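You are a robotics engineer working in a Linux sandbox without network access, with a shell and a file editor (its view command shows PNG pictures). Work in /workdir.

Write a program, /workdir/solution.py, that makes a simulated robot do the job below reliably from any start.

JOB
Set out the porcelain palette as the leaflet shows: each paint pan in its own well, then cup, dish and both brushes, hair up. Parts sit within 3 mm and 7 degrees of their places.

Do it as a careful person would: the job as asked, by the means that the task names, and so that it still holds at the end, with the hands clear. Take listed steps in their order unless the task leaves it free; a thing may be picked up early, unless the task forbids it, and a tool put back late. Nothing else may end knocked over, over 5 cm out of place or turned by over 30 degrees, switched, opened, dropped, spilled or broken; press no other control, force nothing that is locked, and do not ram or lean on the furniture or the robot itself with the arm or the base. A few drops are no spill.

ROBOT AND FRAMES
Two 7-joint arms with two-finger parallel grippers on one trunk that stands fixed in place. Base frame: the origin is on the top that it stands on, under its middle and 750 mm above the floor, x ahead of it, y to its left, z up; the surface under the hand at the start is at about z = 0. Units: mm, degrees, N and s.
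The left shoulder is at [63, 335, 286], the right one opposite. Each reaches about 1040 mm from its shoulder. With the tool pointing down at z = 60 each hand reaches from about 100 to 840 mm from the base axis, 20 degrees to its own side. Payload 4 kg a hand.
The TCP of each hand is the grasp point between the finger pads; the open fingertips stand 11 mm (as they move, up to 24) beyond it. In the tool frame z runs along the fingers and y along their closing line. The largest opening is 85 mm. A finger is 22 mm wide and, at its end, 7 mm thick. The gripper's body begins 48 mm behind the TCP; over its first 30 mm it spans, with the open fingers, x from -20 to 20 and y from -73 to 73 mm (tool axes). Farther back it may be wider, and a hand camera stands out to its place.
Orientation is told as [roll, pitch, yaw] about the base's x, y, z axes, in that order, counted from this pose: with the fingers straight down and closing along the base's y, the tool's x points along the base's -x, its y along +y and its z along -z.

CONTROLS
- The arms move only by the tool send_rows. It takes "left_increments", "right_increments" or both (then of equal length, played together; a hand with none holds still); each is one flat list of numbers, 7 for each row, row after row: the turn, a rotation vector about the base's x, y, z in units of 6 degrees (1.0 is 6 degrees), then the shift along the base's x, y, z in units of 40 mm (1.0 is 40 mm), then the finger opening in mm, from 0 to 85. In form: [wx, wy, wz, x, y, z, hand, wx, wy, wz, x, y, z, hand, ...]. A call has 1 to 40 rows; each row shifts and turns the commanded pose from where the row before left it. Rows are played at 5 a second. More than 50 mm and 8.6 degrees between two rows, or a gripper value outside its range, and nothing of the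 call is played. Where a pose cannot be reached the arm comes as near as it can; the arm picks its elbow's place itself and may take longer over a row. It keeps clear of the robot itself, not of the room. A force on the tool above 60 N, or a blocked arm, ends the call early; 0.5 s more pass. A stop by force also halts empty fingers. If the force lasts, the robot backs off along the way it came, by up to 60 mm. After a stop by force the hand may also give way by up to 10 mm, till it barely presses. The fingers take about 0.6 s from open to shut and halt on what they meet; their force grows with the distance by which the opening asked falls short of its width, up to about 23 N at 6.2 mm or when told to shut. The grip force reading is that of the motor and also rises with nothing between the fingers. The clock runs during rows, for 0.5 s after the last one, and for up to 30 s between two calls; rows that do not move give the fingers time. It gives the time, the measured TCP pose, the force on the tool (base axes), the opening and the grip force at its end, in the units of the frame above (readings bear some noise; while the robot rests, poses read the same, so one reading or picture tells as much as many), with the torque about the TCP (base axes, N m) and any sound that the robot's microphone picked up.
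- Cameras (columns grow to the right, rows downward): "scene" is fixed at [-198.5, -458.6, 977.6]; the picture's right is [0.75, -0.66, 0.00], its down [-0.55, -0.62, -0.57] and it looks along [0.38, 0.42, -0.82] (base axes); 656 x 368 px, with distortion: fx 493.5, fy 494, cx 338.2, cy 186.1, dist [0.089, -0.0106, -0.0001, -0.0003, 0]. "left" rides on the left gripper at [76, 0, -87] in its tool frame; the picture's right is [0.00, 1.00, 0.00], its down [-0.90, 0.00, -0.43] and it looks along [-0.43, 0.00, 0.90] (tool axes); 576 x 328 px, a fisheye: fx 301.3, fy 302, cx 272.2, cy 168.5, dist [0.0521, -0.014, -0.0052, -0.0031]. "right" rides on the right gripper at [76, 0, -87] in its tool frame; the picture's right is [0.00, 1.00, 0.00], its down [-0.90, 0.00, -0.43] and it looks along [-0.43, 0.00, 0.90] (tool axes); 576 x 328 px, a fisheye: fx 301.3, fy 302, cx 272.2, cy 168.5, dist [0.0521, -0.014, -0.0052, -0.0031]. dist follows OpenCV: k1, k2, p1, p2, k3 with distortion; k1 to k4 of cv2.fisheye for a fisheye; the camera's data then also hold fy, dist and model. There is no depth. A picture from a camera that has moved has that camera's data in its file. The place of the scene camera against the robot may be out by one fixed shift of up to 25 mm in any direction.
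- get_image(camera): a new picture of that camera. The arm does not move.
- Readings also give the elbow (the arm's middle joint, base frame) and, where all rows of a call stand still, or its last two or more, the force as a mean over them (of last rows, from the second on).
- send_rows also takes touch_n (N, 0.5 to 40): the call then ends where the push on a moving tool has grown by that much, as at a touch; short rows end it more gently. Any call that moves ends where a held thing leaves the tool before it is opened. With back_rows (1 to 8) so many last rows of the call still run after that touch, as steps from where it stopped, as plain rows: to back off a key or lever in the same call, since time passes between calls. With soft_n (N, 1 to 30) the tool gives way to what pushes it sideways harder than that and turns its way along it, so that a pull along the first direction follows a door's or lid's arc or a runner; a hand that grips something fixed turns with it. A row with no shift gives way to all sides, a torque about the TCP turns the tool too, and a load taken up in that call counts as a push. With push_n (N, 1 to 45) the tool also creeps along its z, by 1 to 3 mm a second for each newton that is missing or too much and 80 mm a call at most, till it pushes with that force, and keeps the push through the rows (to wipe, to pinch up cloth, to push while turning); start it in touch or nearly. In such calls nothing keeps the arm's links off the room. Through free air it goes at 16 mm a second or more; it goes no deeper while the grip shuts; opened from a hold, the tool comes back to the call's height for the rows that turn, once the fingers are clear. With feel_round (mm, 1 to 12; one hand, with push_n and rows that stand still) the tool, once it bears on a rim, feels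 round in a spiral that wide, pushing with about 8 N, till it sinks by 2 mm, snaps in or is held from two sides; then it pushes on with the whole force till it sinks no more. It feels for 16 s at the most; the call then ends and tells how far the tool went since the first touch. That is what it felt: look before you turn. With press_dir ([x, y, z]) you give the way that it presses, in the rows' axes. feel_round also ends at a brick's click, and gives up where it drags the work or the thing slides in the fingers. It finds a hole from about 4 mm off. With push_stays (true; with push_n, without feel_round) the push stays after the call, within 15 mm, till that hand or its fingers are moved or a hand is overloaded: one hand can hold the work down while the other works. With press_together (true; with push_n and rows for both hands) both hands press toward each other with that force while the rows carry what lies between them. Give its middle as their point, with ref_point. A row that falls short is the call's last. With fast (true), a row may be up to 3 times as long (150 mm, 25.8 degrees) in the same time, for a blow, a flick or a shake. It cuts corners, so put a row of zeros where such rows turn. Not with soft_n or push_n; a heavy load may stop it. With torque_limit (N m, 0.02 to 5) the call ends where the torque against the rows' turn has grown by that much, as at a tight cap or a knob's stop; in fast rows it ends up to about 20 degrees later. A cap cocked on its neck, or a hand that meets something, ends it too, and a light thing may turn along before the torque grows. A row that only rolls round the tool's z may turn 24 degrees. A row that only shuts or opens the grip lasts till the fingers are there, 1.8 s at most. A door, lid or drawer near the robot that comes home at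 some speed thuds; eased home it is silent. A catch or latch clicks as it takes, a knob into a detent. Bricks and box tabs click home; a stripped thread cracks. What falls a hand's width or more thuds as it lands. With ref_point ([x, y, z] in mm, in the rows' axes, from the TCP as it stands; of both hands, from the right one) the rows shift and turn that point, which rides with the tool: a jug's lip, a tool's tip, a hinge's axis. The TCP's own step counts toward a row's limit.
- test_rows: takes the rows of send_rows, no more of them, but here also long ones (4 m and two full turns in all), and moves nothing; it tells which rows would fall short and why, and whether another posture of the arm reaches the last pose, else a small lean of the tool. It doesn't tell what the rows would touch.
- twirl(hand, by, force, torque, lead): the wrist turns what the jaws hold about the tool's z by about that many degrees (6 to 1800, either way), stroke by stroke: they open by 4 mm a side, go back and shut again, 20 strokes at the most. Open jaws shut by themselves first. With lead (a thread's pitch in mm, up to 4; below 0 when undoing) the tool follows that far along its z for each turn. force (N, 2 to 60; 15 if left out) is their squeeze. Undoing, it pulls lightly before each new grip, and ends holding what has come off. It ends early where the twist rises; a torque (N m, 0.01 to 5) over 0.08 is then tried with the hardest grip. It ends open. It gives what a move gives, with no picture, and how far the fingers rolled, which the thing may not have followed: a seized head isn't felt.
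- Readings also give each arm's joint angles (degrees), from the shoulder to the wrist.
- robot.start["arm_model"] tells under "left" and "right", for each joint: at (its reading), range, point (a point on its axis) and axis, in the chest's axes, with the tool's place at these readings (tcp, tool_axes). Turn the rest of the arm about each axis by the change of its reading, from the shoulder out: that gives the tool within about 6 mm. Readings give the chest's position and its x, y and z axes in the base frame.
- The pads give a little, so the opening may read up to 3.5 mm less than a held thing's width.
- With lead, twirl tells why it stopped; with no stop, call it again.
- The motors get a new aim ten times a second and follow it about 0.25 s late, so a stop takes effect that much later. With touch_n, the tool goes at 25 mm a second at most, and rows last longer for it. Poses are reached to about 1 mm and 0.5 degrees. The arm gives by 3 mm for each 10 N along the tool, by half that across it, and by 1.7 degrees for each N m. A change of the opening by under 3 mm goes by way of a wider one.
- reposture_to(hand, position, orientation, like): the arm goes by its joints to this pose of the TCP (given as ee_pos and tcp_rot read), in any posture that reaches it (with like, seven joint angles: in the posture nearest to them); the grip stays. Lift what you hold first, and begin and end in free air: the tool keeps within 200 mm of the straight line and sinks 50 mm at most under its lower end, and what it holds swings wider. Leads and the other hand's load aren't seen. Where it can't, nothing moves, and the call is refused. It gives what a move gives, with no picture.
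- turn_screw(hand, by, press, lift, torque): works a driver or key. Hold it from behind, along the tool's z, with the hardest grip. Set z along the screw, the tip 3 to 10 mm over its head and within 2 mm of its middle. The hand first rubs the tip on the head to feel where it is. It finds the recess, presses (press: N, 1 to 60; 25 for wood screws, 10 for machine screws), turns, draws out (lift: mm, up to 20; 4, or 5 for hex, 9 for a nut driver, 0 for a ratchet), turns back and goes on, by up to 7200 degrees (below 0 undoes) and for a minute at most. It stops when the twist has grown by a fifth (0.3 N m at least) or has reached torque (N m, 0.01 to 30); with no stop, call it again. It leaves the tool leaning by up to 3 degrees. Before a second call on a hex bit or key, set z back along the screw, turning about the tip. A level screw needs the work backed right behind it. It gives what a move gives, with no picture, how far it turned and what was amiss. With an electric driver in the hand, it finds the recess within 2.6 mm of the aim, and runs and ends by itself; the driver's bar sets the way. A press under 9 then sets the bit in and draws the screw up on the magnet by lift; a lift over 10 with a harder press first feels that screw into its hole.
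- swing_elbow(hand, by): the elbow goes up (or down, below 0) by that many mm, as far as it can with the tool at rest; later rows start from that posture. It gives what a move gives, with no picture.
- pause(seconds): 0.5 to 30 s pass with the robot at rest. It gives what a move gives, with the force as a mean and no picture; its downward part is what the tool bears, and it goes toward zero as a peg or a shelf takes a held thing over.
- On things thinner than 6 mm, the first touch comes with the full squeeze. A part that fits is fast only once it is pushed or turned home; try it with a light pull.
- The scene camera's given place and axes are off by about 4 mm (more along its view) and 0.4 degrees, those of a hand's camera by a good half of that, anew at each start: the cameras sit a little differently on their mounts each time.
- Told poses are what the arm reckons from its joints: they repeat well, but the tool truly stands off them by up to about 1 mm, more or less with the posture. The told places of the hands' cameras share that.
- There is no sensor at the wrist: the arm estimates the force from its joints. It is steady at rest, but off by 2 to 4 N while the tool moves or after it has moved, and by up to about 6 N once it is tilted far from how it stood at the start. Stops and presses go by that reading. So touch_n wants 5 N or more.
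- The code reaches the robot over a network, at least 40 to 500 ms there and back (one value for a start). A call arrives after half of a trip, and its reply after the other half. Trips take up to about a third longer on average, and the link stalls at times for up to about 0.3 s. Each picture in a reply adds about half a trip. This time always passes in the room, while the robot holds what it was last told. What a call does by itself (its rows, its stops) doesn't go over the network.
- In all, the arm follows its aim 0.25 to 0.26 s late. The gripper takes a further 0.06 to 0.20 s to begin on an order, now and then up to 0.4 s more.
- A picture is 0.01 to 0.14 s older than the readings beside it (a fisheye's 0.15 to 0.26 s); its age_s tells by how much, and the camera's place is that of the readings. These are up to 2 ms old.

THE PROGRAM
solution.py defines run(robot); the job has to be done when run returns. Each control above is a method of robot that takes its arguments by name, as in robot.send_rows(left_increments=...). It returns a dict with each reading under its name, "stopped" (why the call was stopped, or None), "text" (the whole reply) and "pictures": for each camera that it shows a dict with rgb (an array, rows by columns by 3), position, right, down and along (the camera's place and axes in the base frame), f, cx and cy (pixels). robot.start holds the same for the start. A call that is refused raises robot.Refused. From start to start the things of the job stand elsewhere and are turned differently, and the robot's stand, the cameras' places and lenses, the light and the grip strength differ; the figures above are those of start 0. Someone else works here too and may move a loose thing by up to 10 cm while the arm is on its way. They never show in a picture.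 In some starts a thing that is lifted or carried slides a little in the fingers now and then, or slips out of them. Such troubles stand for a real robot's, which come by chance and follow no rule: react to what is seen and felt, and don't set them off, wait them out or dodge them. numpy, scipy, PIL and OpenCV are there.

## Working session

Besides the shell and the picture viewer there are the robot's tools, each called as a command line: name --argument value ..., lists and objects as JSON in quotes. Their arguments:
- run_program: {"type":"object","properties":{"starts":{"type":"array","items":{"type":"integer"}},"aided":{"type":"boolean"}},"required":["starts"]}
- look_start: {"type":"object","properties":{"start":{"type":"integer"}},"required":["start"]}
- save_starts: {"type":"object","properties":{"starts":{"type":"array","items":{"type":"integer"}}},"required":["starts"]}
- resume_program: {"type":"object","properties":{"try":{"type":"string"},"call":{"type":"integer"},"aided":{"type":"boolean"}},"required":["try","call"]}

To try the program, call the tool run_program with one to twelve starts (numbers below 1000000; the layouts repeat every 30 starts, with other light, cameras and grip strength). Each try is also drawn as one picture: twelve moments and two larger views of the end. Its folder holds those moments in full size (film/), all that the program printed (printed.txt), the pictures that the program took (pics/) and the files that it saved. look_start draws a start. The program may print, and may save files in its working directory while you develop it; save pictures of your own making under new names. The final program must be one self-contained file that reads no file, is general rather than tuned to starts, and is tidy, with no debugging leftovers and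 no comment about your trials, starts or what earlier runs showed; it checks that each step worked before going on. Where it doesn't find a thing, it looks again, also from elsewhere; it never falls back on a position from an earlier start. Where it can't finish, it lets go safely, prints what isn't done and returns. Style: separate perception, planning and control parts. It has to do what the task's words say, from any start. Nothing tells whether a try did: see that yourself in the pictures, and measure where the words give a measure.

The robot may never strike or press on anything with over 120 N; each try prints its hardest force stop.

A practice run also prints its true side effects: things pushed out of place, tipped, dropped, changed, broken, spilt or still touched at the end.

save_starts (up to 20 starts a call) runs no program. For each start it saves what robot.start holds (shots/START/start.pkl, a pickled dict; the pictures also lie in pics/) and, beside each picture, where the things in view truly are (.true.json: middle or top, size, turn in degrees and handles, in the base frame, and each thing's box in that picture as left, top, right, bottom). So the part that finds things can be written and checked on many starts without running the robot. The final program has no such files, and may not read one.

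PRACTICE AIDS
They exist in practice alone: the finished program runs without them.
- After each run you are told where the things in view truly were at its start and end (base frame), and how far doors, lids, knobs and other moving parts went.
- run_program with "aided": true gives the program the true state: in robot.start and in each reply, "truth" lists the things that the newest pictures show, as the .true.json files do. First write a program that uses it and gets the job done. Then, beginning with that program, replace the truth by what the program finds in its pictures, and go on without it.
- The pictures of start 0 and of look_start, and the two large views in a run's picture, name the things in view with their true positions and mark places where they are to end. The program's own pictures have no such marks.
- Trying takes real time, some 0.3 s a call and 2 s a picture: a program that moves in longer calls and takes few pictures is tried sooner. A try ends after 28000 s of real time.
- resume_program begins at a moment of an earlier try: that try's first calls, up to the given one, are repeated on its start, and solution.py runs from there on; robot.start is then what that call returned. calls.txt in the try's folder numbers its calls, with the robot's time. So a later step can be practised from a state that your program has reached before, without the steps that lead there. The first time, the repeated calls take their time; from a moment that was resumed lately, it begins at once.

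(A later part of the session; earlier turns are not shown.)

```bash
cd /workdir && cat src/32_outlines.py src/40_world.py
```

```text
# ----------------------------------------------------------------------------
# Perception: fitting the edges of known shapes to a picture
# ----------------------------------------------------------------------------
# An outline is an array of edge points in a thing's frame. Each has three rows: its place, the
# direction of the edge, and the direction that leads off the face which the edge bounds.
# A face is an outline and points that show the face's colour, or None if it is white.
# A shape is a function that gives a thing's faces as an eye in the thing's frame sees them.


FINE_REACH = 3


def rectangle(middle, width, depth, spacing=4.0):
    edges = []
    for out, across, length in ((X, width, depth), (-X, width, depth), (Y, depth, width), (-Y, depth, width)):
        along = np.cross(Z, out)
        for step in np.linspace(2.5 - length / 2, length / 2 - 2.5, max(2, round(length / spacing))):
            edges.append((middle + out * across / 2 + along * step, along, out))
    return np.array(edges)


def circle(middle, radius, count):
    angles = np.arange(count) * 2 * np.pi / count
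    out = np.c_[np.cos(angles), np.sin(angles), 0 * angles]
    return np.stack([middle + out * radius, np.cross(Z, out), out], 1)


def hollow(outline):
    return outline * np.array([1, 1, -1])[:, None]


def near_side(outline, eye, least=0.0):
    """The edges whose sides face an eye, at more than a least sine."""
    return outline[(unit(eye - outline[:, 0]) * outline[:, 2]).sum(1) > least]


def far_side(outline, eye):
    return near_side(hollow(outline), eye) * np.array([1, 1, -1])[:, None]


def shifted(outline, offset):
    return outline + np.outer((1, 0, 0), offset)


def foot_face(outline, eye):
    """The lower edge of the walls that an eye sees."""
    foot = near_side(outline, eye, 0.25)
    return foot, foot[:, 0] + 6 * Z


def rim_of(name):
    """The edge of a part's well or hole, in the palette's frame."""
    kind, seat = SEATS[name]
    if kind is BRUSH:
        return circle(np.r_[seat[:2, 3], SOCKET_TOP], HOLE_RADIUS, 16)
    middle, (width, depth) = np.r_[seat[:2, 3], PALETTE_TOP], np.array(kind.size[:2]) + 2 * WELL_PLAY[kind]
    return circle(middle, width / 2, 28) if kind is CUP else rectangle(middle, width, depth, 6.0)


RIMS = {name: rim_of(name) for name in SEATS}
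SOCKET_EDGES = np.concatenate([circle(np.r_[SEATS[name][1][:2, 3], SOCKET_TOP], SOCKET_RADIUS, 16)
                               for name in BRUSH_NAMES])
PALETTE_FOOT = rectangle(0 * Z, *PALETTE.size[:2], 6.0)
PAINT_EDGES = rectangle(0 * Z, 19.0, 30.0, 2.5)
PAINT_CORE = rectangle(Z * PAINT_TOP, 8.0, 16.0, 2.0)[:, 0]
PAN_FOOT = rectangle(Z * 1.0, 21.0, 32.0, 2.5)
DISH_TOP = np.concatenate([rectangle(Z * 20.0, 50.0, 50.0), hollow(rectangle(Z * 20.0, 42.2, 42.2))])
DISH_CORE = rectangle(Z * 20.0, 46.0, 46.0)[:, 0]
DISH_FOOT = rectangle(0 * Z, 49.6, 49.6)
CUP_TOP = np.concatenate([circle(Z * 49.0, 24.9, 48), hollow(circle(Z * 49.8, 22.3, 36))])
CUP_CORE = circle(Z * 50.0, 23.5, 36)[:, 0]
CUP_FOOT = circle(0 * Z, 24.6, 48)
HANDLE_AXIS = np.arange(10.0, HANDLE_LENGTH - 4, 4.0)[:, None] * Z
HAIR_CORE = (FERRULE_END + np.arange(2.0, 12.0))[:, None] * Z


def pan_shape(eye):
    return [(shifted(far_side(PAINT_EDGES, eye), Z * PAINT_TOP), PAINT_CORE),
            (shifted(hollow(near_side(PAINT_EDGES, eye)), Z * SHELL_TOP), None), foot_face(PAN_FOOT, eye)]


def cup_shape(eye):
    return [(CUP_TOP, CUP_CORE), foot_face(CUP_FOOT, eye)]


def dish_shape(eye):
    return [(DISH_TOP, DISH_CORE), foot_face(DISH_FOOT, eye)]


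def across_brush(eye, height, radius, out):
    """The edge that runs across a brush at a height, on the side toward an eye."""
    aside = unit(np.cross(Z, eye))
    middle = Z * height + radius * np.cross(aside, Z)
    return np.array([(middle + step * aside, aside, out) for step in np.linspace(-1.5, 1.5, 5)])


def handle_core(eye):
    """Points on a handle to both sides of the highlight that runs along it."""
    return np.concatenate([HANDLE_AXIS + step * unit(np.cross(Z, eye)) for step in (-2, 0, 2)])


def ferrule_shape(eye):
    """Both ends of a brush's ferrule, which show clearly even between the fingers."""
    return [(across_brush(eye, HANDLE_LENGTH, 4.25, Z), handle_core(eye)),
            (across_brush(eye, FERRULE_END, 4.25, -Z), HAIR_CORE)]


def brush_shape(eye):
    aside = unit(np.cross(Z, eye))
    edges = [(point + sign * HANDLE_RADIUS * aside, Z, sign * aside) for point in HANDLE_AXIS for sign in (1, -1)]
    edges += list(across_brush(eye, 0.0, 2.0 * np.sign(eye[2]), -Z))
    return [(np.array(edges), handle_core(eye)), *ferrule_shape(eye)]


def palette_shape(filled, eye):
    """The palette with the parts of those names in their seats."""
    edges = [near_side(PALETTE_FOOT, eye), shifted(far_side(PALETTE_FOOT, eye), Z * PALETTE_TOP), SOCKET_EDGES]
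    edges += [hollow(near_side(rim, eye) if name in filled else rim) for name, rim in RIMS.items()]
    faces = [(np.concatenate(edges), None)]
    for kind, seat in ((SEATS[name][0], place_of(SEATS[name][1])) for name in filled if name not in BRUSH_NAMES):
        faces += [(shifted(outline[::3], seat), core if core is None else core + seat)
                  for outline, core in SHAPES[kind](eye - seat)[:-1]]
    return faces


SHAPES = {PAN: pan_shape, CUP: cup_shape, DISH: dish_shape, BRUSH: brush_shape}


def visible_edges(view, shape, pose, blockers):
    """The edges of a thing that a view shows, and for each the colour of its face."""
    faces = shape(carry(inverse(pose), view.eye))
    colours = np.full((len(faces), 3), 255.0)
    for number, (edges, core) in enumerate(faces):
        if core is not None and len(edges):
            core = carry(pose, core)
            core = core[view.sees(core)]
            colours[number] = np.median(view.colours(core), 0) if len(core) else np.nan
    outline = np.concatenate([edges for edges, _ in faces])
    colours = np.repeat(colours, [len(edges) for edges, _ in faces], 0)
    seen = view.sees(carry(pose, outline[:, 0]), blockers) & ~np.isnan(colours[:, 0])
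    return outline[seen], colours[seen]


def steepest_rise(profiles, steps):
    """The step at which each profile rises most sharply, near steps preferred, and whether it is clear."""
    rise = 4 * ndimage.gaussian_filter1d(profiles, 2, axis=1, order=1)
    best = np.argmax((rise / (1 + (steps / (steps[-1] - 1)) ** 2))[:, 4:-4], 1) + 4
    before, peak, after = (rise[np.arange(len(best)), best + step] for step in (-1, 0, 1))
    fine = np.clip(0.5 * (before - after) / np.minimum(before - 2 * peak + after, -1e-6), -2, 2)
    return steps[best] + 0.25 * fine, (peak > 8) & (np.abs(fine) < 2)


class EdgeMarks:
    """Where a picture shows the edges of a thing that is expected at a pose in the camera's frame.

    An edge is where the colour leaves that of its face. Coloured faces are shaded unevenly, so
    in a narrow search their colour is taken right beside the edge.
    """

    def __init__(self, view, shape, pose, reach, blockers):
        self.view = view
        outline, colours = visible_edges(view, shape, view.pose @ pose, blockers)
        points, along, out = outline.transpose(1, 0, 2)
        self.in_view = 0
        self.points, self.found, self.normal = points, np.zeros((0, 2)), np.zeros((0, 2))
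        if not len(points):
            return
        pixels, ahead, beyond = (view.camera.pixels(carry(pose, points + step / 2)) for step in (0, along, out))
        tangent = unit(ahead - pixels)
        normal = tangent[:, ::-1] * (1, -1)
        normal *= np.sign(((beyond - pixels) * normal).sum(1))[:, None]
        steps = np.arange(-reach - 1, reach + 1.01, 0.25)
        across = pixels[:, None] + steps[:, None] * normal[:, None]
        profile = sum(view.sample(across + side * tangent[:, None]) for side in (-1, 0, 1)) / 3
        local = (colours < 255).any(1, keepdims=True) & (reach <= FINE_REACH)
        inside = np.where(local, profile[:, :4].mean(1), colours)
        offset, clear = steepest_rise(np.linalg.norm(profile - inside[:, None], axis=2), steps)
        self.in_view = int((clear | (profile.min((1, 2)) < OVEREXPOSED)).sum())
        self.points, self.normal = points[clear], normal[clear]
        self.found = (pixels + normal * offset[:, None])[clear]

    def misses(self, pose):
        """How many pixels each edge would lie off its mark with the thing at this pose."""
        return ((self.view.camera.pixels(carry(pose, self.points)) - self.found) * self.normal).sum(1)


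def fit_edges(views, shape, layout, spread, reaches, blockers=()):
    """Finds the numbers for which layout(numbers), the thing's pose in each camera, fits best.

    Each number is expected within its spread of zero. Also gives how many edge points agree, and
    how many are in view.
    """
    spread = np.asarray(spread, float)
    scaled = np.zeros(len(spread))

    def misses(values):
        return np.concatenate([mark.misses(pose) for mark, pose in zip(marks, layout(values * spread))])

    for reach in reaches:
        marks = [EdgeMarks(view, shape, pose, reach, blockers)
                 for view, pose in zip(views, layout(scaled * spread))]
        miss = misses(scaled)
        slopes = np.stack([(misses(scaled + 0.01 * step) - miss) / 0.01 for step in np.eye(len(spread))], 1)
        for tolerance in np.array([0.7, 0.5, 0.35, 0.25, 0.25]) * reach:
            weighted = slopes.T / (1 + (miss / tolerance) ** 2) ** 2 / max(0.6, reach / 4) ** 2
            step = np.linalg.solve(weighted @ slopes + np.eye(len(spread)), weighted @ miss + scaled)
            scaled, miss = scaled - step, miss - slopes @ step
    return scaled * spread, int((np.abs(miss) < 1).sum()), sum(mark.in_view for mark in marks)


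@dataclass
class Fit:
    pose: np.ndarray
    agreeing: int
    in_view: int

    @property
    def support(self):
        return self.agreeing / max(self.in_view, 1)


def fit_pose(view, shape, guess, spread, reaches, blockers=(), pivot=None):
    """Refines a thing's pose in one view; spread bounds its shifts and turns in the pivot's frame."""
    pivot = guess if pivot is None else pivot
    camera, from_pivot = inverse(view.pose), inverse(pivot) @ guess
    numbers, agreeing, in_view = fit_edges(
        [view], shape, lambda six: [camera @ pivot @ nudge(six) @ from_pivot], spread, reaches, blockers)
    return Fit(pivot @ nudge(numbers) @ from_pivot, agreeing, in_view)


def fit_held(view, kind, held, grip_depth, spread, blockers=()):
    """Refines the pose of a part between the pads; the spread is about the grip: ahead, across and down."""
    shape, closing = ferrule_shape if kind is BRUSH else SHAPES[kind], view.tool[:3, 1]
    pivot = make_pose(carry(view.tool, Z * grip_depth), np.c_[np.cross(Z, closing), closing, -Z])
    fits = [fit_pose(view, shape, shift(z=-slide) @ view.tool @ held, spread, (6, 4, 2.5), blockers, pivot)
            for slide in ((0, 3.5, 7) if spread[2] > 1 else (0,))]
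    best = max(fits, key=lambda fit: fit.support)
    return best if best.support > fits[0].support + 0.15 else fits[0]


def calibrate(views, palette, blockers):
    """Fits the palette's pose and one camera's mount to views taken at several wrist turns."""
    def layout(numbers):
        placed = palette @ nudge(numbers[:6])
        return [inverse(view.pose @ nudge(numbers[6:12]) @ nudge(numbers[12 + 6 * index:])) @ placed
                for index, view in enumerate(views)]

    spread = [10, 10, 0.2, 0.02, 0.02, 3] + [4, 4, 4, 0.3, 0.3, 0.3] + [0.3, 0.3, 0.3, 0.05, 0.05, 0.05] * len(views)
    numbers, agreeing, in_view = fit_edges(
        views, partial(palette_shape, ()), layout, spread, (14, 10, 7, 5, 3, 2), blockers)
    return Fit(palette @ nudge(numbers[:6]), agreeing, in_view), views[0].camera.mount @ nudge(numbers[6:12])


# ----------------------------------------------------------------------------
# Perception: what is known about the table
# ----------------------------------------------------------------------------

CLOSE_VIEW = 300.0
SEATED_SUPPORT = {PAN: 0.45, CUP: 0.38, DISH: 0.55, BRUSH: 0.4}  # the share of its edges that a seated part shows


@dataclass(eq=False)
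class Part:
    """A loose part that has been seen. Pans have no name of their own: their colours decide."""
    kind: Kind
    pose: np.ndarray
    name: str
    seen_from: float
    trust: int = 0
    misfits: np.ndarray = 0.0
    astray: bool = False  # it doesn't stand on the table as it should, and its pose is rough

    def middle(self):
        return carry(self.pose, Z * self.kind.size[2] / 2)


def lay_of_the_land(views):
    """The world that a survey shows, as yet without its loose parts; None if something is missing."""
    table = find_table(views)
    leaflet = None if table is None else find_leaflet(views, table)
    palette = None if leaflet is None else find_palette(views, table, [leaflet_box(leaflet), *fixed_robot_boxes()])
    return None if palette is None else World(table, leaflet, palette)


class World:
    def __init__(self, table, leaflet, palette):
        behind_leaflet = leaflet[0, 3] + LEAFLET_DEPTH
        self.table = (table[0], np.array([max(table[1][0], behind_leaflet), table[1][1]]))
        self.leaflet, self.palette = leaflet, palette
        self.rest = None
        self.parts = []
        self.hints = []  # places at which something unknown, faintly like a pan, has shown
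        self.placed = []
        self.doubted = set()  # names of parts that were put into their seats but aren't seen there

    def seat(self, name):
        return self.palette @ SEATS[name][1]

    def placed_boxes(self, margin, kinds=(PAN, CUP, DISH, BRUSH)):
        return [SEATS[name][0].box(self.seat(name), margin) for name in self.placed if SEATS[name][0] in kinds]

    def fixed_screens(self):
        return [leaflet_box(self.leaflet), *fixed_robot_boxes()]

    def screens(self):
        """What may stand between a camera and the palette."""
        return [*self.fixed_screens(), *socket_boxes(self.palette), *self.placed_boxes(2.0, (CUP, DISH, BRUSH))]

    def table_screens(self):
        """What may stand between a camera and the table top."""
        return [*self.screens(), PALETTE.box(self.palette @ shift(z=2)), *self.placed_boxes(2.0, (PAN,))]

    def sight_palette(self, view, blockers=()):
        """The palette's pose as a view shows it, or None if it isn't near where it was."""
        shape, blockers = partial(palette_shape, self.placed), [*self.screens(), *blockers]
        near, far = (fit_pose(view, shape, self.palette, (off, off, 0.5, 0.08, 0.08, off / 3), reaches, blockers)
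                     for off, reaches in ((1.2, (5, 3, 2)), (8.0, (16, 10, 5, 3, 2))))
        fit = far if far.agreeing > 1.15 * near.agreeing + 5 else near
        if fit.support < 0.5 and fit.in_view > 20:
            return None
        if fit.agreeing > 60:
            self.palette = levelled(fit.pose)
        return fit.pose

    def search_palette(self, views):
        """Looks for the palette anywhere in some views, and tells whether it was found."""
        guess = find_palette(views, self.table, self.fixed_screens())
        if guess is None:
            return False
        fits = [fit_pose(view, partial(palette_shape, self.placed), guess @ turn(Z * angle),
                         (8, 8, 0.3, 0.05, 0.05, 3), (12, 8, 5, 3, 2), self.fixed_screens())
                for view in views for angle in (0, 180)]
        fit = max(fits, key=lambda fit: fit.agreeing)
        if fit.support > 0.55:
            self.palette = levelled(fit.pose)
        return fit.support > 0.55

    def seating(self, view, name):
        """Whether a view shows a part in its seat; None if it doesn't show that clearly."""
        kind, seat = SEATS[name]
        others = [SEATS[other][0].box(self.seat(other), 1.0) for other in self.placed if other != name]
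        blockers = [*self.fixed_screens(), *socket_boxes(self.palette), PALETTE.box(self.palette), *others]
        palette = self.sight_palette(view, [kind.box(self.seat(name), 2.0)])
        if palette is None:
            return None
        seat = palette @ seat
        spread = (1.5, 1.5, 1.0, 2, 2, 0.01) if kind is BRUSH else (2, 2, 0.2, 0.2, 0.2, 3)
        reach = np.clip(750 / gap_between(view.pose, seat), 2.5, 6)
        fit = fit_pose(view, SHAPES[kind], seat, spread, (reach, reach / 2 + 1, 2), blockers)
        if fit.in_view < 22:
            return None
        if fit.support <= SEATED_SUPPORT[kind] or gap_between(fit.pose, seat) > 2.2:
            return False
        if kind is PAN and is_unpainted(np.median(view.colours(carry(seat, PAINT_CORE)), 0), name, view.table_colour()):
            return None
        return True

    def sight_stray(self, views, name, around, reach):
        """The pose of a fallen part near a place; None if none shows, or it stands there as it should."""
        (_, right), (far, left) = self.table
        low, high = np.maximum(around[:2] - reach, (-60, right + 20)), np.minimum(around[:2] + reach, (far, left - 20))
        if not views or (high - low).min() < 30:
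            return None
        kind, sought = SEATS[name][0], self.part_named(name)
        known = [*self.screens(), *self.placed_boxes(1.5)]
        known += [part.kind.box(part.pose, 3) for part in self.parts if part is not sought]
        known += [REST.box(self.rest, 3)] if self.rest is not None and kind is not BRUSH else []
        maps = [StrayMap(view, name, low, high, PALETTE.box(self.palette), known) for view in views]
        pose = fit_stray(maps, kind)
        least = 0.25
        if sought is not None and not sought.astray:
            near = gap_between(sought.pose, pose) < max(kind.size) + 10
            least = max(least, share_explained(maps, kind, sought.pose) + 0.3) if near else np.inf
        return pose if share_explained(maps, kind, pose) > least else None

    def add_stray(self, name, pose):
        kind = SEATS[name][0]
        self.forget(self.part_named(name))
        self.parts.append(Part(kind, pose, None if kind is PAN else name, seen_from=0.0, trust=3,
                               misfits=2.0 * (np.array(PAN_NAMES) != name), astray=True))

    def take_in(self, view):
        """Brings the parts up to date with a view, and gives those that it shows."""
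        screens, shown = self.table_screens(), []
        for sighting in spot_things(view, self.table, screens):
            if not sighting.faint or any(part.kind is PAN and gap_between(part.pose, sighting.pose) < 5
                                         and part not in shown for part in self.parts):
                shown.append(self.register(sighting))
            else:
                self.hints.append(place_of(sighting.pose))
        for part in self.parts:
            others = [other.kind.box(other.pose) for other in self.parts if other is not part]
            if (part not in shown and gap_between(view.pose, part.pose) < CLOSE_VIEW
                    and view.slant(part.middle()) < 42 and shows_whole(view, part.kind, part.pose, screens + others)):
                part.trust -= 1
        self.parts = [part for part in self.parts if part.trust > 0]
        self.locate_rest()
        known = [part.kind.box(part.pose, 12) for part in self.parts]
        known += [] if self.rest is None else [REST.box(self.rest, 10)]
        self.hints = [hint for hint in self.hints if not any(box.contains(hint) for box in known)]
        return shown

    def register(self, sighting):
        alike = [part for part in self.parts
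                 if (part.kind, part.name) == (sighting.kind, sighting.name) and not part.astray]
        part = min(alike, key=lambda part: gap_between(part.pose, sighting.pose), default=None)
        if part is None or gap_between(part.pose, sighting.pose) > (40 if part.kind is BRUSH else 15):
            part = Part(sighting.kind, sighting.pose, sighting.name, sighting.distance)
            self.parts.append(part)
        if sighting.distance < max(part.seen_from, CLOSE_VIEW):
            part.pose, part.seen_from = sighting.pose, sighting.distance
        if sighting.kind is PAN:
            part.misfits = part.misfits + sighting.misfits
        part.trust = min(part.trust + 1, 3)
        return part

    def locate_rest(self):
        """The rest lies under the brushes, the red one on its right half."""
        middles = []
        for name, aside in zip(BRUSH_NAMES, (25, -25)):
            brush = self.part_named(name)
            if brush is not None and not brush.astray and abs(brush.pose[2, 3] - AXIS_ON_REST) < 2:
                hair = brush.pose[:3, 2]
                middle = carry(brush.pose, Z * REST_MIDDLE) + np.cross(Z, hair) * aside
                middles.append((brush.seen_from, flat_pose(*middle[:2], 0, bearing_of(hair))))
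        if middles:
            self.rest = min(middles, key=lambda middle: middle[0])[1]

    def part_named(self, name):
        if name not in PAN_NAMES:
            return max((part for part in self.parts if part.name == name),
                       key=lambda part: (part.trust, -part.seen_from), default=None)
        wanted = [pan for pan in PAN_NAMES if pan not in self.placed or pan == name]
        pans = [part for part in self.parts if part.kind is PAN]
        costs = np.full((len(wanted), len(pans) + len(wanted)), 3.0)
        for column, pan in enumerate(pans):
            misfits = pan.misfits - pan.misfits.min()
            costs[:, column] = misfits[[PAN_NAMES.index(other) for other in wanted]] - 0.3 * pan.trust
        column = linear_sum_assignment(costs)[1][wanted.index(name)]
        return pans[column] if column < len(pans) else None

    def forget(self, part):
        self.parts = [other for other in self.parts if other is not part]

    def mark_placed(self, name, part):
        self.parts = [other for other in self.parts if other is not part and other.name != name]
        self.placed.append(name)
        self.doubted.discard(name)

    def forget_doubles(self):
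        """Drops the sightings that are left over once each name has its part."""
        named = [self.part_named(name) for name in SEATS if name not in self.placed]
        self.parts = [part for part in self.parts if part in named]

    def missing(self):
        return [name for name in SEATS if name not in self.placed and self.part_named(name) is None]

    def obstacles(self, apart_from=None):
        """Everything that a hand has to keep clear of, with room for what is uncertain."""
        (_, right), (far, left) = self.table
        level = np.eye(4)
        boxes = [Box(level, (-500, -2000, -100), (2000, 2000, 0)),
                 Box(level, (far - 5, -2000, 0), (2000, 2000, 2000)),
                 Box(level, (-500, -2000, 0), (2000, right + 5, 2000)),
                 Box(level, (-500, left + 100, 0), (2000, 2000, 2000)),
                 leaflet_box(self.leaflet).grown(8), PALETTE.box(self.palette), *socket_boxes(self.palette),
                 *(box.grown(8) for box in fixed_robot_boxes()), *self.placed_boxes(1.0)]
        boxes += [part.kind.box(part.pose, 1.5) for part in self.parts if part is not apart_from]
        boxes += [SEATS[name][0].box(self.seat(name), 5) for name in self.doubted]
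        if self.rest is not None:
            length, width, height = REST.size
            boxes.append(Box(self.rest, (-length / 2, -width / 2, 0), (length / 2, width / 2, REST_PLATE)))
            boxes += [Box(self.rest, (sign * 44, -width / 2, 0), (sign * length / 2, width / 2, height))
                      for sign in (1, -1)]
        return boxes
```

```bash
cd /workdir && cat dev/hooks.py dev/lib.py dev/brief.py dev/t_cal.py dev/t_seat.py dev/seatdata.py; ls runs | tr '\n' ' '
```

```text
# ---- dev hooks
import pickle as _pk, time as _time, traceback as _tb
_LOG=[]; _STATE={'n':0,'t':0}; _F=[]
np.set_printoptions(suppress=True,precision=2,linewidth=220)
_print=print
def print(*a): _F.append(' '.join(str(x) for x in a))
def _six(a,b):
    d=inverse(a)@b; return np.r_[d[:3,3],Rotation.from_matrix(d[:3,:3]).as_rotvec(degrees=True)]
def _true(v,name):
    words=name.split()
    for t in v.truth or ():
        if all(w in t['name'] for w in words): return t
def _look2(self):
    r=self.robot.get_image(camera=self.side); _STATE['n']+=1
    v=View(self.camera,self.pose,self.width,r["pictures"][self.side]['rgb']); v.n=_STATE['n']; v.truth=r.get('truth'); v.side=self.side
    _LOG.append(('look',v.n,self.side,self.width,self.pose,self.camera.mount.copy(),v.truth,_STATE.get('name')))
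    for t in v.truth or ():
        o=_POS.get(t['name']); _POS[t['name']]=t
        if o and np.linalg.norm(np.subtract(o['centre'],t['centre']))>4 and not all(w in t['name'] for w in _STATE.get('carried','-').split()): print('   MOVED pic',v.n,t['name'],o['centre'],o['yaw'],'->',t['centre'],t['yaw'],t['tilt'])
    return v
_POS={}
Hand.look=_look2
_send=Hand.send
def _send2(self,rows,**o):
    s=_send(self,rows,**o); _STATE['t']=self.reply['time_s']
    if s and (('touch_n' not in o and 'push_n' not in o) or 'as much as was asked' not in s and 'sank' not in s): print('   STOP',self.side,_STATE['t'],s,self.stance,self.width)
    for k in self.reply:
        if 'sound' in k and self.reply[k]: print('   SOUND',_STATE['t'],self.reply[k])
    return s
Hand.send=_send2
def _cf2(self,path):
    class R:
        Refused=self.robot.Refused
        def test_rows(_,**k):
            t=real.test_rows(**k)
            if 'every row is in reach' not in t: print('   cannot follow',self.side,self.stance.round(),'to',np.round(path[-1]),len(path),np.round(self.reading('joint angles')),str(t.get('text',t))[:260].replace('\n',' '))
            return t
    real=self.robot; self.robot=R()
    try: return _cf(self,path)
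    finally: self.robot=real
_cf=Hand.can_follow; Hand.can_follow=_cf2
_unw=Hand.unwind
def _unw2(self):
    j=np.round(self.reading('joint angles')); _unw(self); print('   unwind',self.side,j,np.round(self.reading('joint angles')))
Hand.unwind=_unw2
def _note(self,what,*f):
    if what=='held':
        v,hand,fit=f; load=hand.load; new=inverse(v.tool)@fit.pose; first=not hasattr(load,'seen'); _STATE['carried']=_STATE['name']; load.seen=1; what='gripped' if first else 'over seat'
        t=_true(v,_STATE['name']); k=load.part.kind
        tr='' if t is None else ('true-est',carry(inverse(v.tool),t['centre'])-carry(new,Z*k.size[2]/2),'tilt',t['tilt'])
        print('  ',what,'pic',v.n,'w',hand.width,'d',(new-load.held)[:3,3],turn_between(load.held,new),fit.agreeing,fit.in_view,*tr)
        _LOG.append((what,v.n,k.name,load.held.copy(),new,self.world.palette.copy(),list(self.world.placed)))
    elif what=='placed':
        t=_true(f[0],f[1]); _STATE['carried']='-'; print('   placed pic',f[0].n,t and (carry(inverse(self.world.seat(f[1])),t['centre']),t['tilt']))
        _LOG.append((what,f[0].n,f[1],self.world.palette.copy(),list(self.world.placed)))
    elif what=='stray':
        vs,name,point,pose=f; t=next((t for v in vs if (t:=_true(v,name))),None); k=SEATS[name][0]
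        print('   stray pics',[v.n for v in vs],pose is not None and (carry(pose,Z*k.size[2]/2),round(tilt_of(pose))),'share',_STATE.get('share'),'true',t and (t['centre'],t['tilt']))
        _LOG.append((what,[v.n for v in vs],name,point,pose,self.world.palette.copy(),list(self.world.placed),[(p.kind.name,p.pose,p.name,p.misfits,p.trust,p.astray) for p in self.world.parts],self.world.rest))
    elif what=='lost':
        print('   lost pic',f[0].n,f[1].stance,_true(f[0],_STATE['name']))
    else: print('  ',what,*[x[:70] if isinstance(x,str) else x for x in f])
Job.note=_note
_pick=Job.pick_up
def _pick2(self,hand,grasp):
    print('   pick',hand.side,grasp.stance,grasp.opening,'pic',_STATE['n'],'j3',hand.reading('joint angles')[2]); _LOG.append(('pick',_STATE['n'],grasp.part.kind.name,grasp.part.pose.copy())); return _pick(self,hand,grasp)
Job.pick_up=_pick2
_so=Job.set_out
def _so2(self,name,*a):
    print(name,_STATE['t']); _STATE['name']=name; return _so(self,name,*a)
Job.set_out=_so2
_cc=Job.calibrate_camera
def _cc2(self,side):
    _cc(self,side); print('   cal',side,self.world.palette[:3,3],round(yaw_of(self.world.palette),2),self.hands[side].camera.mount[:3,3])
Job.calibrate_camera=_cc2
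_fp=fit_pose; _LAST=[]
def fit_pose(*a,**k):
    f=_fp(*a,**k); _LAST.append(f); del _LAST[:-3]; return f
_sp=World.sight_palette
def _sp2(self,view,blockers=()):
    old=self.palette; p=_sp(self,view,blockers); a,b=_LAST[-2:]
    if not _STATE.get('quiet'): print('   pal',a.agreeing,a.in_view,b.agreeing,b.in_view,None if p is None else _six(old,p))
    return p
World.sight_palette=_sp2
_se=World.seating
def _se2(self,view,name):
    _STATE['quiet']=1; r=_se(self,view,name); _STATE['quiet']=0; f=_LAST[-1]; print('   seating',name,r,'pic',view.n,f.agreeing,f.in_view,_six(self.seat(name),f.pose)); return r
World.seating=_se2
_fs=fit_stray
def fit_stray(maps,kind):
    p=_fs(maps,kind); s=float(share_explained(maps,kind,p)); _STATE['share']=round(s,2)
    if len(maps)==1: print('   glimpse pic',_STATE['n'],carry(p,Z*kind.size[2]/2),round(tilt_of(p)),round(s,2))
    return p
_rv=Job.review
def _rv2(self):
    print('review',_STATE['t']); _rv(self)
Job.review=_rv2
_run=run
def run(robot):
    jobs=[]; init=Job.__init__
    def init2(self,r): init(self,r); jobs.append(self)
    Job.__init__=init2
    try: _run(robot)
    except BaseException: print(_tb.format_exc()); _print('CRASH')
    w=jobs[0].world
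    _pk.dump((_LOG,w and (w.table,w.leaflet,w.palette)),open('log.pkl','wb')); print('END',_STATE['t'],w and len(w.placed),'cpu',round(_time.process_time()))
    open('log.txt','w').write('\n'.join(_F)+'\n')
import glob,json,sys,time,pickle
sys.path.insert(0,'/workdir/dev')
exec(''.join(open(f).read() for f in sorted(glob.glob('/workdir/src/*.py'))),globals())
from truth import truth
from sheet import sheet
np.set_printoptions(suppress=True,precision=2,linewidth=200)
TOLD=make_pose((76,0,-87),Rotation.from_matrix(np.array([[0,1,0],[-.9042,0,-.427],[-.427,0,.9042]]).T).as_matrix())
def pic(path):
    path=path.replace('.png',''); j=json.load(open(path+'.json')); j['rgb']=cv2.imread(path+'.png')[:,:,::-1].copy(); return j
def view(path,mount=None,opening=85,tool=None,camera=None):
    j=pic(path); told=Camera(j,np.eye(4)).mount
    if tool is None: tool=told@inverse(TOLD)
    if camera is None:
        camera=Camera(j,tool)
        if mount is not None: camera.mount=mount
    v=View(camera,tool,opening,j['rgb']); v.path=path; return v
def draw(v,pts=(),scale=1,im=None,col=(255,0,0)):
    if im is None: im=cv2.resize(v.rgb[:,:,::-1].astype(np.uint8),None,fx=scale,fy=scale,interpolation=cv2.INTER_CUBIC)
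    if len(pts):
        for p in v.project(np.array(pts).reshape(-1,3)): cv2.circle(im,tuple(int(round(a*16)) for a in (p+.5)*scale-.5),10,col,-1,16,4)
    return im
def box_points(b,n=25):
    P=[]
    for ax in range(3):
        for s in itertools.product((1,-1),(1,-1)):
            for t in np.linspace(-1,1,n):
                q=list(s); q.insert(ax,t); P.append(np.array(q)*b.half)
    return carry(b.pose,P)
def outline_points(v,kind,pose,filled=()):
    sh=partial(palette_shape,filled) if kind is PALETTE else SHAPES[kind]
    return carry(pose,visible_edges(v,sh,pose,())[0][:,0])
class Run:
    def __init__(s,d):
        d='/workdir/runs/'+d; s.d=d; s.log,s.room=pickle.load(open(d+'/log.pkl','rb'))
        s.files=[f for f in sorted(glob.glob(d+'/pics/*.png'),key=lambda f:int(f.split('/')[-1].split('_')[0])) if '/000_' not in f and 'scene' not in f]
        s.looks={e[1]:e for e in s.log if e[0]=='look'}
        s.err={e[2]:e[5] for e in s.looks.values()}
    def view(s,n):
        e=s.looks[n]; v=view(s.files[n-1],s.err[e[2]].copy(),e[3],e[4]); v.truth=e[6]; v.name=e[7]; v.side=e[2]; v.n=n; return v
    def of(s,what): return [e for e in s.log if e[0]==what]
KINDS={k.name:k for k in (PAN,CUP,DISH,BRUSH)}
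def crop(v,point,size,scale,sets):
    im=None
    for pts,col in sets: im=draw(v,pts,scale,im,col)
    if im is None: im=draw(v,(),scale)
    c=(v.project(np.array(point))*scale).astype(int); h=int(size*scale/2); im=cv2.copyMakeBorder(im,h,h,h,h,0)
    return im[max(c[1],0):max(c[1],0)+2*h,max(c[0],0):max(c[0],0)+2*h].copy()
def six(a,b):
    d=inverse(a)@b; return np.r_[d[:3,3],Rotation.from_matrix(d[:3,:3]).as_rotvec(degrees=True)]
def world_at(r,e):
    W=World(*r.room); W.palette=e[5]; W.placed=list(e[6]); W.parts=[Part(KINDS[k],p,n,100,t,m,a) for k,p,n,m,t,a in e[7]]; W.rest=e[8]; return W
import sys,glob,re
for d in sorted(glob.glob(f'/workdir/runs/{sys.argv[1]}_start*'),key=lambda d:int(d.split('start')[1])):
    L=open(d+'/log.txt').read().splitlines(); out=[]
    felt=sum(l.startswith('   felt') for l in L); touch=sum(l.startswith('   touch') for l in L)
    L=[l for l in L if 'as much as was asked' not in l]
    for i,l in enumerate(L):
        if l.startswith('Traceback'): out+=[x.strip()[:110] for x in L[i:] if 'solution.py' not in x and '^^' not in x and '~~' not in x][-7:-2]; break
        if re.match(r'[a-z ]+: ',l) and not l.startswith(' ') or any(k in l for k in ('STOP','SOUND','MOVED','Giving','Not parked','Not done','INJECT','stray pics')) or re.match(r'   seating .* (False|None)',l): out.append(l.strip()[:170])
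    short=[]
    for o in out:
        if short and short[-1][0]==o: short[-1][1]+=1
        else: short.append([o,1])
    print(d.split('/')[-1],L[-1],f'felt {felt}/{touch}'); [print('    ',o,f'x{n}' if n>1 else '') for o,n in short]
from lib import *
for r in ('009_start0','009_start3'):
    L,pal,err=pickle.load(open(f'runs/{r}/log.pkl','rb'))
    files=[f for f in sorted(glob.glob(f'runs/{r}/pics/*.png'),key=lambda f:int(f.split('/')[-1].split('_')[0])) if '/000_' not in f and 'scene' not in f]
    for side in SIDES:
        V=[view(f,e[4].copy(),85,e[1]) for f,e in zip(files,L) if e[0]==side]
        m0=V[0].camera.mount; bl=socket_boxes(pal)
        t=time.time(); fit,ref=calibrate(V[5:],pal,bl); print(r,side,'all',fit.agreeing,fit.in_view,fit.pose[:3,3],round(yaw_of(fit.pose),2),six(m0,ref),ref[:3,3],round(time.time()-t,2))
        grip=carry(inverse(ref),Z*31)
        for idx in ((5,6,7),(5,7,10),(5,7,8,9),(5,6,7,8,9),(5,7,10,11)):
            for d in ((0,0,0,0,0,0),(4,-3,0,0,0,2)):
                t=time.time(); fit,m=calibrate([V[i] for i in idx],pal@nudge(d),bl); print('   ',idx,fit.agreeing,fit.in_view,six(ref,m),'at grip',carry(m,grip)-Z*31,round(time.time()-t,2))
        print('   flipped',calibrate(V[5:8],pal@turn(Z*180),bl)[0].support)
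from lib import *
import random
from collections import Counter,defaultdict
C=pickle.load(open('/workdir/dev/seat.pkl','rb')); random.seed(1)
C=[c for c in C if not(SEATS[c[4]][0] is PAN and c[5]=='in') or random.random()<0.3]
RUNS={}; LAST=[]
_fp=fit_pose
def spy(*a,**k):
    f=_fp(*a,**k); LAST[:]=[f]; return f
World.seating.__globals__['fit_pose']=spy
def setup(c):
    d,n,pal,placed,name,state=c; r=RUNS.get(d) or RUNS.setdefault(d,Run(d)); W=World(*r.room); W.palette=pal; W.placed=placed+[name]*(name not in placed)
    W.sight_palette=lambda *a: pal
    return r.view(n),W
def one(c):
    v,W=setup(c); LAST.clear(); res=W.seating(v,c[4]); return res,(LAST[0] if LAST else None)
if __name__=='__main__':
    from multiprocessing import Pool
    R=Pool(2).map(one,C,20); T=defaultdict(Counter)
    for c,(res,f) in zip(C,R): T[SEATS[c[4]][0].name,c[5]][res]+=1
    for k in sorted(T): print(k,dict(T[k]))
    bad=[(c,f) for c,(res,f) in zip(C,R) if res is not None and res!=(c[5]=='in') and (len(sys.argv)<2 or SEATS[c[4]][0].name+c[5] in sys.argv[1:])]
    print(Counter((c[4],c[5]) for c,f in bad))
    random.shuffle(bad); ims=[]
    for c,f in bad[:24]:
        v,W=setup(c); k=SEATS[c[4]][0]; seat=W.seat(c[4]); mid=carry(seat,Z*k.size[2]/2); size=int(max(k.size[:2]+(k.size[2],))*1.7*300/gap_between(v.pose,seat)); 
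        im=crop(v,mid,size,190/size,[(outline_points(v,k,f.pose if f else seat),(255,0,0))]); im=cv2.resize(im,(190,190))
        cv2.putText(im,f'{c[0][-2:]}/{c[1]} {c[4][:5]} {c[5]}',(2,12),0,.45,(0,160,0),1)
        if f: cv2.putText(im,f'{f.agreeing}/{f.in_view} {gap_between(f.pose,seat):.1f}',(2,185),0,.45,(0,160,0),1)
        ims.append(im)
    ims+=[np.zeros((190,190,3),np.uint8)]*(-len(ims)%6)
    if ims: cv2.imwrite('/workdir/view/a.png',np.vstack([np.hstack(ims[i:i+6]) for i in range(0,len(ims),6)]))
from lib import *
import os
def tname(n): return {'cup':'water cup','dish':'mixing dish','red brush':'red mop brush'}.get(n,n.replace(' pan',' paint pan'))
def cases(d,every=1):
    """(view, world, name, state) for views that show the palette"""
    r=Run(d)
    if not r.room: return
    table,leaflet,pal=r.room; known={}
    for n,e in r.looks.items():
        known.update({t['name']:t for t in e[6] or ()})
        tr={t['name']:t for t in e[6] or ()}
        if n<20 or n%every or 'porcelain palette' not in tr or 0<e[3]<25 or 45<e[3]<53: continue
        v=r.view(n); p=tr['porcelain palette']; W=World(table,leaflet,flat_pose(*p['centre'][:2],0,p['yaw']))
        state={}
        for name,(k,s) in SEATS.items():
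            t=known.get(tname(name))
            if t is None: continue
            off=np.linalg.norm(carry(W.seat(name),Z*k.size[2]/2)-t['centre'])
            state[name]='in' if off<4 and t['tilt']<6 else 'bad' if off<25 else 'empty'
        W.placed=[m for m in state if state[m]=='in']
        if W.sight_palette(v) is None or W.sight_palette(v) is None: continue
        for name in state:
            mid=carry(W.seat(name),Z*SEATS[name][0].size[2]/2)
            if v.frames(mid) and gap_between(v.pose,W.seat(name))<380 and v.slant(mid)<50: yield v,W,name,state[name]
def collect(d):
    out=[]; last=None
    for v,W,name,state in cases(d,2 if '013' in d else 1):
        if state=='empty' and (v.n+len(name))%3: continue
        out.append((d,v.n,W.palette.copy(),list(W.placed),name,state))
    return out
if __name__=='__main__':
    from multiprocessing import Pool
    ds=[os.path.basename(d) for a in sys.argv[1:] for d in sorted(glob.glob(f'/workdir/runs/{a}_start*'))]
    C=sum(Pool(2).map(collect,ds,1),[]); pickle.dump(C,open('/workdir/dev/seat.pkl','wb'))
    from collections import Counter; print(Counter((SEATS[c[4]][0].name,c[5]) for c in C))
003_start3 004_start3 005_start3 006_start0 006_start1 006_start10 006_start11 006_start13 006_start14 006_start21 006_start24 006_start25 006_start29 006_start5 006_start8 007_start0 007_start3 008_start0 009_start0 009_start3 010_start0 010_start10 010_start11 010_start3 010_start5 010_start8 011_start8 012_start0 012_start11 012_start12 012_start13 012_start15 012_start18 012_start2 012_start23 012_start28 012_start5 012_start6 012_start8 013_start33 013_start36 013_start41 013_start45 014_start60 014_start61 014_start62 014_start63 014_start64 014_start65 014_start66 014_start67 014_start68 014_start69 014_start70 014_start71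 015_start72 015_start73 015_start74 015_start75 015_start76 015_start77 015_start78 015_start79 015_start80 015_start81 015_start82 015_start92 016_start83 016_start84 016_start85 016_start86 016_start87 016_start88 016_start89 016_start90 017_start91 017_start93 017_start94 017_start95 017_start96 017_start97 018_start93 019_start93 
```

```bash
cd /workdir && cat runs/018_start93/printed.txt runs/019_start93/printed.txt | cut -c1-260; sed -n 195,210p runs/017_start93/calls.txt | cut -c1-250; tail -40 solution.py; grep -h "felt" runs/01[2-7]*/log.txt | cut -c1-170 | sort | uniq | head -70
```

```text
time_s: 354.2
left_ee_pos: [339.7, 319.6, 500.2]
left_tcp_rot: [0.3, -0.1, 179.8]
left_contact_force: [0.6, 0.6, 0.5]
left_mean force: [0.97, 0.34, 0.11]
left_ft_torque: [0.04, -0.13, 0.0]
left_grip_width: 30.0
left_gripper_force: 0.0
left_joint angles: [1.8, -2.3, 0.3, 73.1, -0.3, 109.3, -1.4]
left_elbow: [43.1, 336.0, 706.0]
right_ee_pos: [334.9, 250.2, 41.9]
right_tcp_rot: [-1.5, 0.3, 179.3]
right_contact_force: [0.2, 14.9, 5.1]
right_mean force: [-1.07, -0.02, 7.62]
right_ft_torque: [0.02, 0.11, 0.17]
right_grip_width: 20.9
right_gripper_force: 39.5
right_joint angles: [58.7, 59.7, -13.4, 60.0, 13.0, 60.1, -72.5]
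right_elbow: [253.1, -23.0, 499.0]
right joints allow a turn about the tool
start [334.9 250.2  41.9  -0.7   0.3] F [0.2, 14.9, 5.1] [0.02, 0.11, 0.17] 20.9
still [334.9 250.1  41.9  -0.7   0.3] F [0.3, 14.7, 5.3] [0.02, 0.1, 0.17] 20.9
soft [334.8 250.1  41.9  -0.7   0.3] F [0.3, 14.7, 5.3] [-0.02, 0.13, 0.18] 20.9
still [334.8 250.1  41.9  -0.7   0.3] F [0.2, 14.5, 5.2] [0.0, 0.15, 0.19] 20.9
open [334.9 250.3  42.   -0.7   0.3] F [-0.9, 1.6, 0.0] [-0.23, 0.09, 0.1] 29.5
[([336.0, 251.0, 17.0], 0)]
off [335.4 239.9 104.1  -0.7   0. ] F [-2.3, -0.5, -2.2] [-0.04, -0.35, 0.07] 30.0
[([336.0, 252.0, 20.0], 23)]
['the right tool went since the first touch: [0.1, -3.0, 0.3]', 'chest position: [-0.1, 0.0, 286.0]', 'chest axes: [[1.0, 0.0, 0.0001], [0.0, 1.0, 0.0001], [-0.0001, -0.0001, 1.0]]']
open [334.9 250.4  42.   -0.7   0.3] F [0.2, 2.0, 0.6] None []
4 [335.9 245.8  41.2  -0.6   0.5] F [-1.2, 10.3, -1.1] None []
12 [334.9 244.8  50.3  -0.6  -0. ] F [-2.5, 0.0, -1.1] None []
30 [335.  250.4  72.5  -1.2   0.1] F [-2.2, 1.0, -1.3] None []
50 [334.4 250.3  91.9  -0.7   0.5] F [-0.1, 1.4, -1.2] None []
70 [334.6 250.2 111.7  -0.7   0.5] F [-2.5, 0.5, -1.5] None []
[319.5 470.4 530.6  -0.2  -0.1]
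again [334.3 250.4 111.6  -0.7   0. ] F [-1.8, -0.2, -0.9] None []
[([335.0, 251.0, 20.0], 21)]
195 329.0 s send_rows
196 329.1 s get_image
197 330.4 s send_rows
198 331.9 s send_rows
199 333.7 s send_rows
200 334.7 s send_rows
201 336.5 s send_rows
202 354.2 s send_rows
203 354.3 s get_image
204 356.2 s send_rows
205 358.1 s send_rows
206 358.2 s get_image
207 358.6 s test_rows
208 362.8 s send_rows
209 362.9 s get_image
210 363.4 s test_rows
            return hand.lower_to_touch(target, 8) < depth / 2
        _, support = self.measure_load(hand, CARRIED, [PALETTE.box(self.world.palette), *self.world.placed_boxes(1.0)])
        return support > (0.6 if kind is PAN else 0.3) and (hand.pose @ hand.load.held)[2, 3] < WELL_FLOOR + 3.5

    def recover(self, name):
        """Puts back what a hand still holds, and gets the hands clear of the table."""
        for hand in self.hands.values():
            if hand.holds():
                try:
                    self.carry(hand, hand.load.stance)
                    self.set_down(hand, hand.load.stance)
                except Setback as setback:
                    print(f"{name}: {setback}")
            if hand.load is not None:
                self.last_seen[name] = place_of(hand.pose)
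                self.world.forget(hand.load.part)
                hand.load = None
            if hand.stance[2] < 120:
                hand.set_fingers(max(hand.width + 9, 30.0) if hand.asked_opening == 0 else hand.asked_opening)
                hand.move([raised(hand.stance, 70)], step=20.0)


def run(robot):
    Job(robot).carry_out()


def run(robot):
    np.set_printoptions(suppress=True, precision=1)
    print([l for l in robot.start["text"].splitlines()[20:] if "camera" not in l][:6])
    hand = Hand(robot, "right"); hand.asked_opening = 0.0
    def show(t): print(t, hand.stance, "F", hand.reading("contact_force"), hand.reply["stopped"], [l[:200] for l in hand.reply["text"].splitlines() if not l.startswith(("left", "right", "time", "chest"))])
    hand.set_fingers(30.0); show("open")
    s = hand.stance
    for d in (4, 12, 30, 50, 70):
        hand.move([backed_off(s, d)], step=20.0); show(d)
    left = Hand(robot, "left"); left.asked_opening = 30.0
    left.move([left.stance + (-20, 150, 30, 0, 0)]); print(left.stance)
    hand.reply = left.reply
    hand.move([backed_off(s, 70)], step=20.0); show("again")
    print([(t["centre"], t["tilt"]) for t in robot.get_image(camera="right")["truth"] if "teal" in t["name"]])
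   felt [ 0.   -0.38 -0.77  0.04 -0.34] stopped in row 2 (left hand): it sank and bears again, or is held from
   felt [ 0.11 -0.11  0.3  -1.01  0.28] None
   felt [ 0.2  -1.4   0.7   0.07 -0.69] None
   felt [ 0.21 -1.    1.1   0.15  0.77] stopped in row 2 (right hand): it sank and bears again, or is held fro
   felt [ 0.21 -1.23  1.2   0.38  0.11] stopped in row 2 (right hand): it sank and bears again, or is held fro
   felt [ 0.23  1.27 -0.3  -0.22  1.02] stopped in row 2 (left hand): it sank and bears again, or is held from
   felt [ 0.24  0.19  0.08 -0.39  0.61] stopped in row 2 (left hand): it sank and bears again, or is held from
   felt [ 0.24 -3.36 -0.3  -0.25  0.24] None
   felt [ 0.25  0.04 -0.12 -0.03 -0.53] stopped in row 2 (left hand): it sank and bears again, or is held from
   felt [ 0.3   0.38 -0.75  0.1  -0.27] stopped in row 2 (right hand): it sank and bears again, or is held fro
   felt [ 0.32 -0.39  0.17 -0.21  0.01] stopped in row 2 (left hand): it sank and bears again, or is held from
   felt [ 0.35  0.37  1.1  -0.29  0.16] stopped in row 2 (left hand): it sank and bears again, or is held from
   felt [ 0.43 -0.29  0.74  0.04 -0.57] stopped in row 2 (left hand): it sank and bears again, or is held from
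   felt [ 0.56 -1.22  0.5  -0.7   0.01] None
   felt [ 0.83  0.8   0.    0.74 -0.03] stopped in row 2 (right hand): it sank and bears again, or is held fro
   felt [ 0.88  0.52  1.04  0.   -0.28] stopped in row 2 (left hand): it sank and bears again, or is held from
   felt [ 0.91 -0.75  0.7   0.39  0.07] stopped in row 2 (right hand): it sank and bears again, or is held fro
   felt [ 1.38 -1.07  0.7  -0.3  -0.04] None
   felt [ 1.86  2.45 -0.47  2.5   0.49] stopped in row 2 (left hand): it sank and bears again, or is held from
   felt [ 2.55 -0.21  0.   -0.4   0.8 ] stopped in row 2 (left hand): it sank and bears again, or is held from
   felt [-0.   -2.43  4.   -0.04 -0.03] None
   felt [-0.06  1.   23.49  1.2   0.31] None
   felt [-0.08 -2.26 -0.4   0.7   0.29] None
   felt [-0.1  -1.72 -0.8   0.35 -0.3 ] stopped in row 2 (right hand): it sank and bears again, or is held fro
   felt [-0.12  1.09 -0.21 -0.34  1.24] stopped in row 2 (left hand): it sank and bears again, or is held from
   felt [-0.13 -0.06  0.14  0.2  -0.  ] stopped in row 2 (left hand): it sank and bears again, or is held from
   felt [-0.15  0.04 -0.9   0.14  0.1 ] stopped in row 2 (left hand): it sank and bears again, or is held from
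   felt [-0.25 -1.64 -0.4  -0.58  0.34] stopped in row 2 (right hand): it sank and bears again, or is held fro
   felt [-0.27  0.03  1.1   0.08  0.77] stopped in row 2 (right hand): it sank and bears again, or is held fro
   felt [-0.33  0.95 -2.1  -0.56 -1.83] None
   felt [-0.38  0.21  0.5  -0.02  0.2 ] stopped in row 2 (right hand): it sank and bears again, or is held fro
   felt [-0.45 -4.06 -0.3   0.79  0.11] None
   felt [-0.55  0.05  0.08  0.03 -0.17] stopped in row 2 (left hand): it sank and bears again, or is held from
   felt [-0.58 -0.4   0.74  0.27 -0.07] stopped in row 2 (left hand): it sank and bears again, or is held from
   felt [-0.58 -1.7  -1.15 -0.18  0.21] stopped in row 2 (right hand): it sank and bears again, or is held fro
   felt [-0.69 -1.88 -0.7  -0.11 -0.13] stopped in row 2 (right hand): it sank and bears again, or is held fro
   felt [-0.74 -0.99 -1.13  0.1   0.28] stopped in row 2 (left hand): it sank and bears again, or is held from
   felt [-0.74 -2.42 -0.3   1.07  0.04] stopped in row 2 (right hand): it sank and bears again, or is held fro
   felt [-0.8   0.45 -1.4  -0.12 -0.06] stopped in row 2 (left hand): it sank and bears again, or is held from
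   felt [-0.97 -5.02  0.02  0.    0.55] stopped in row 2 (right hand): it sank and bears again, or is held fro
   felt [-1.04 -0.27 -0.25 -0.18  0.66] stopped in row 2 (right hand): it sank and bears again, or is held fro
   felt [-1.44  0.82  0.77 -0.29  1.05] stopped in row 2 (left hand): it sank and bears again, or is held from
   felt [-1.48 -0.9   0.6  -0.01  0.23] None
   felt [-1.57  0.44 -0.83  0.53  1.06] stopped in row 2 (left hand): it sank and bears again, or is held from
   felt [-1.68 -0.13 -0.6   0.18  0.31] stopped in row 2 (right hand): it sank and bears again, or is held fro
   felt [-1.94  0.21 -0.26  0.27  1.08] stopped in row 2 (left hand): it sank and bears again, or is held from
   felt [-3.24 -1.62 -0.64 -0.26  1.7 ] stopped in row 2 (right hand): it sank and bears again, or is held fro
   felt [-4.99  4.63 -8.98 -0.17 -0.5 ] stopped in row 2 (right hand): it sank and bears again, or is held fro
   felt [0.01 0.69 0.32 0.12 0.06] stopped in row 2 (left hand): it sank and bears again, or is held from
   felt [0.13 0.52 0.8  0.15 0.4 ] stopped in row 2 (right hand): it sank and bears again, or is held fro
   felt [0.35 0.97 0.92 0.01 0.38] stopped in row 2 (left hand): it sank and bears again, or is held from
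```

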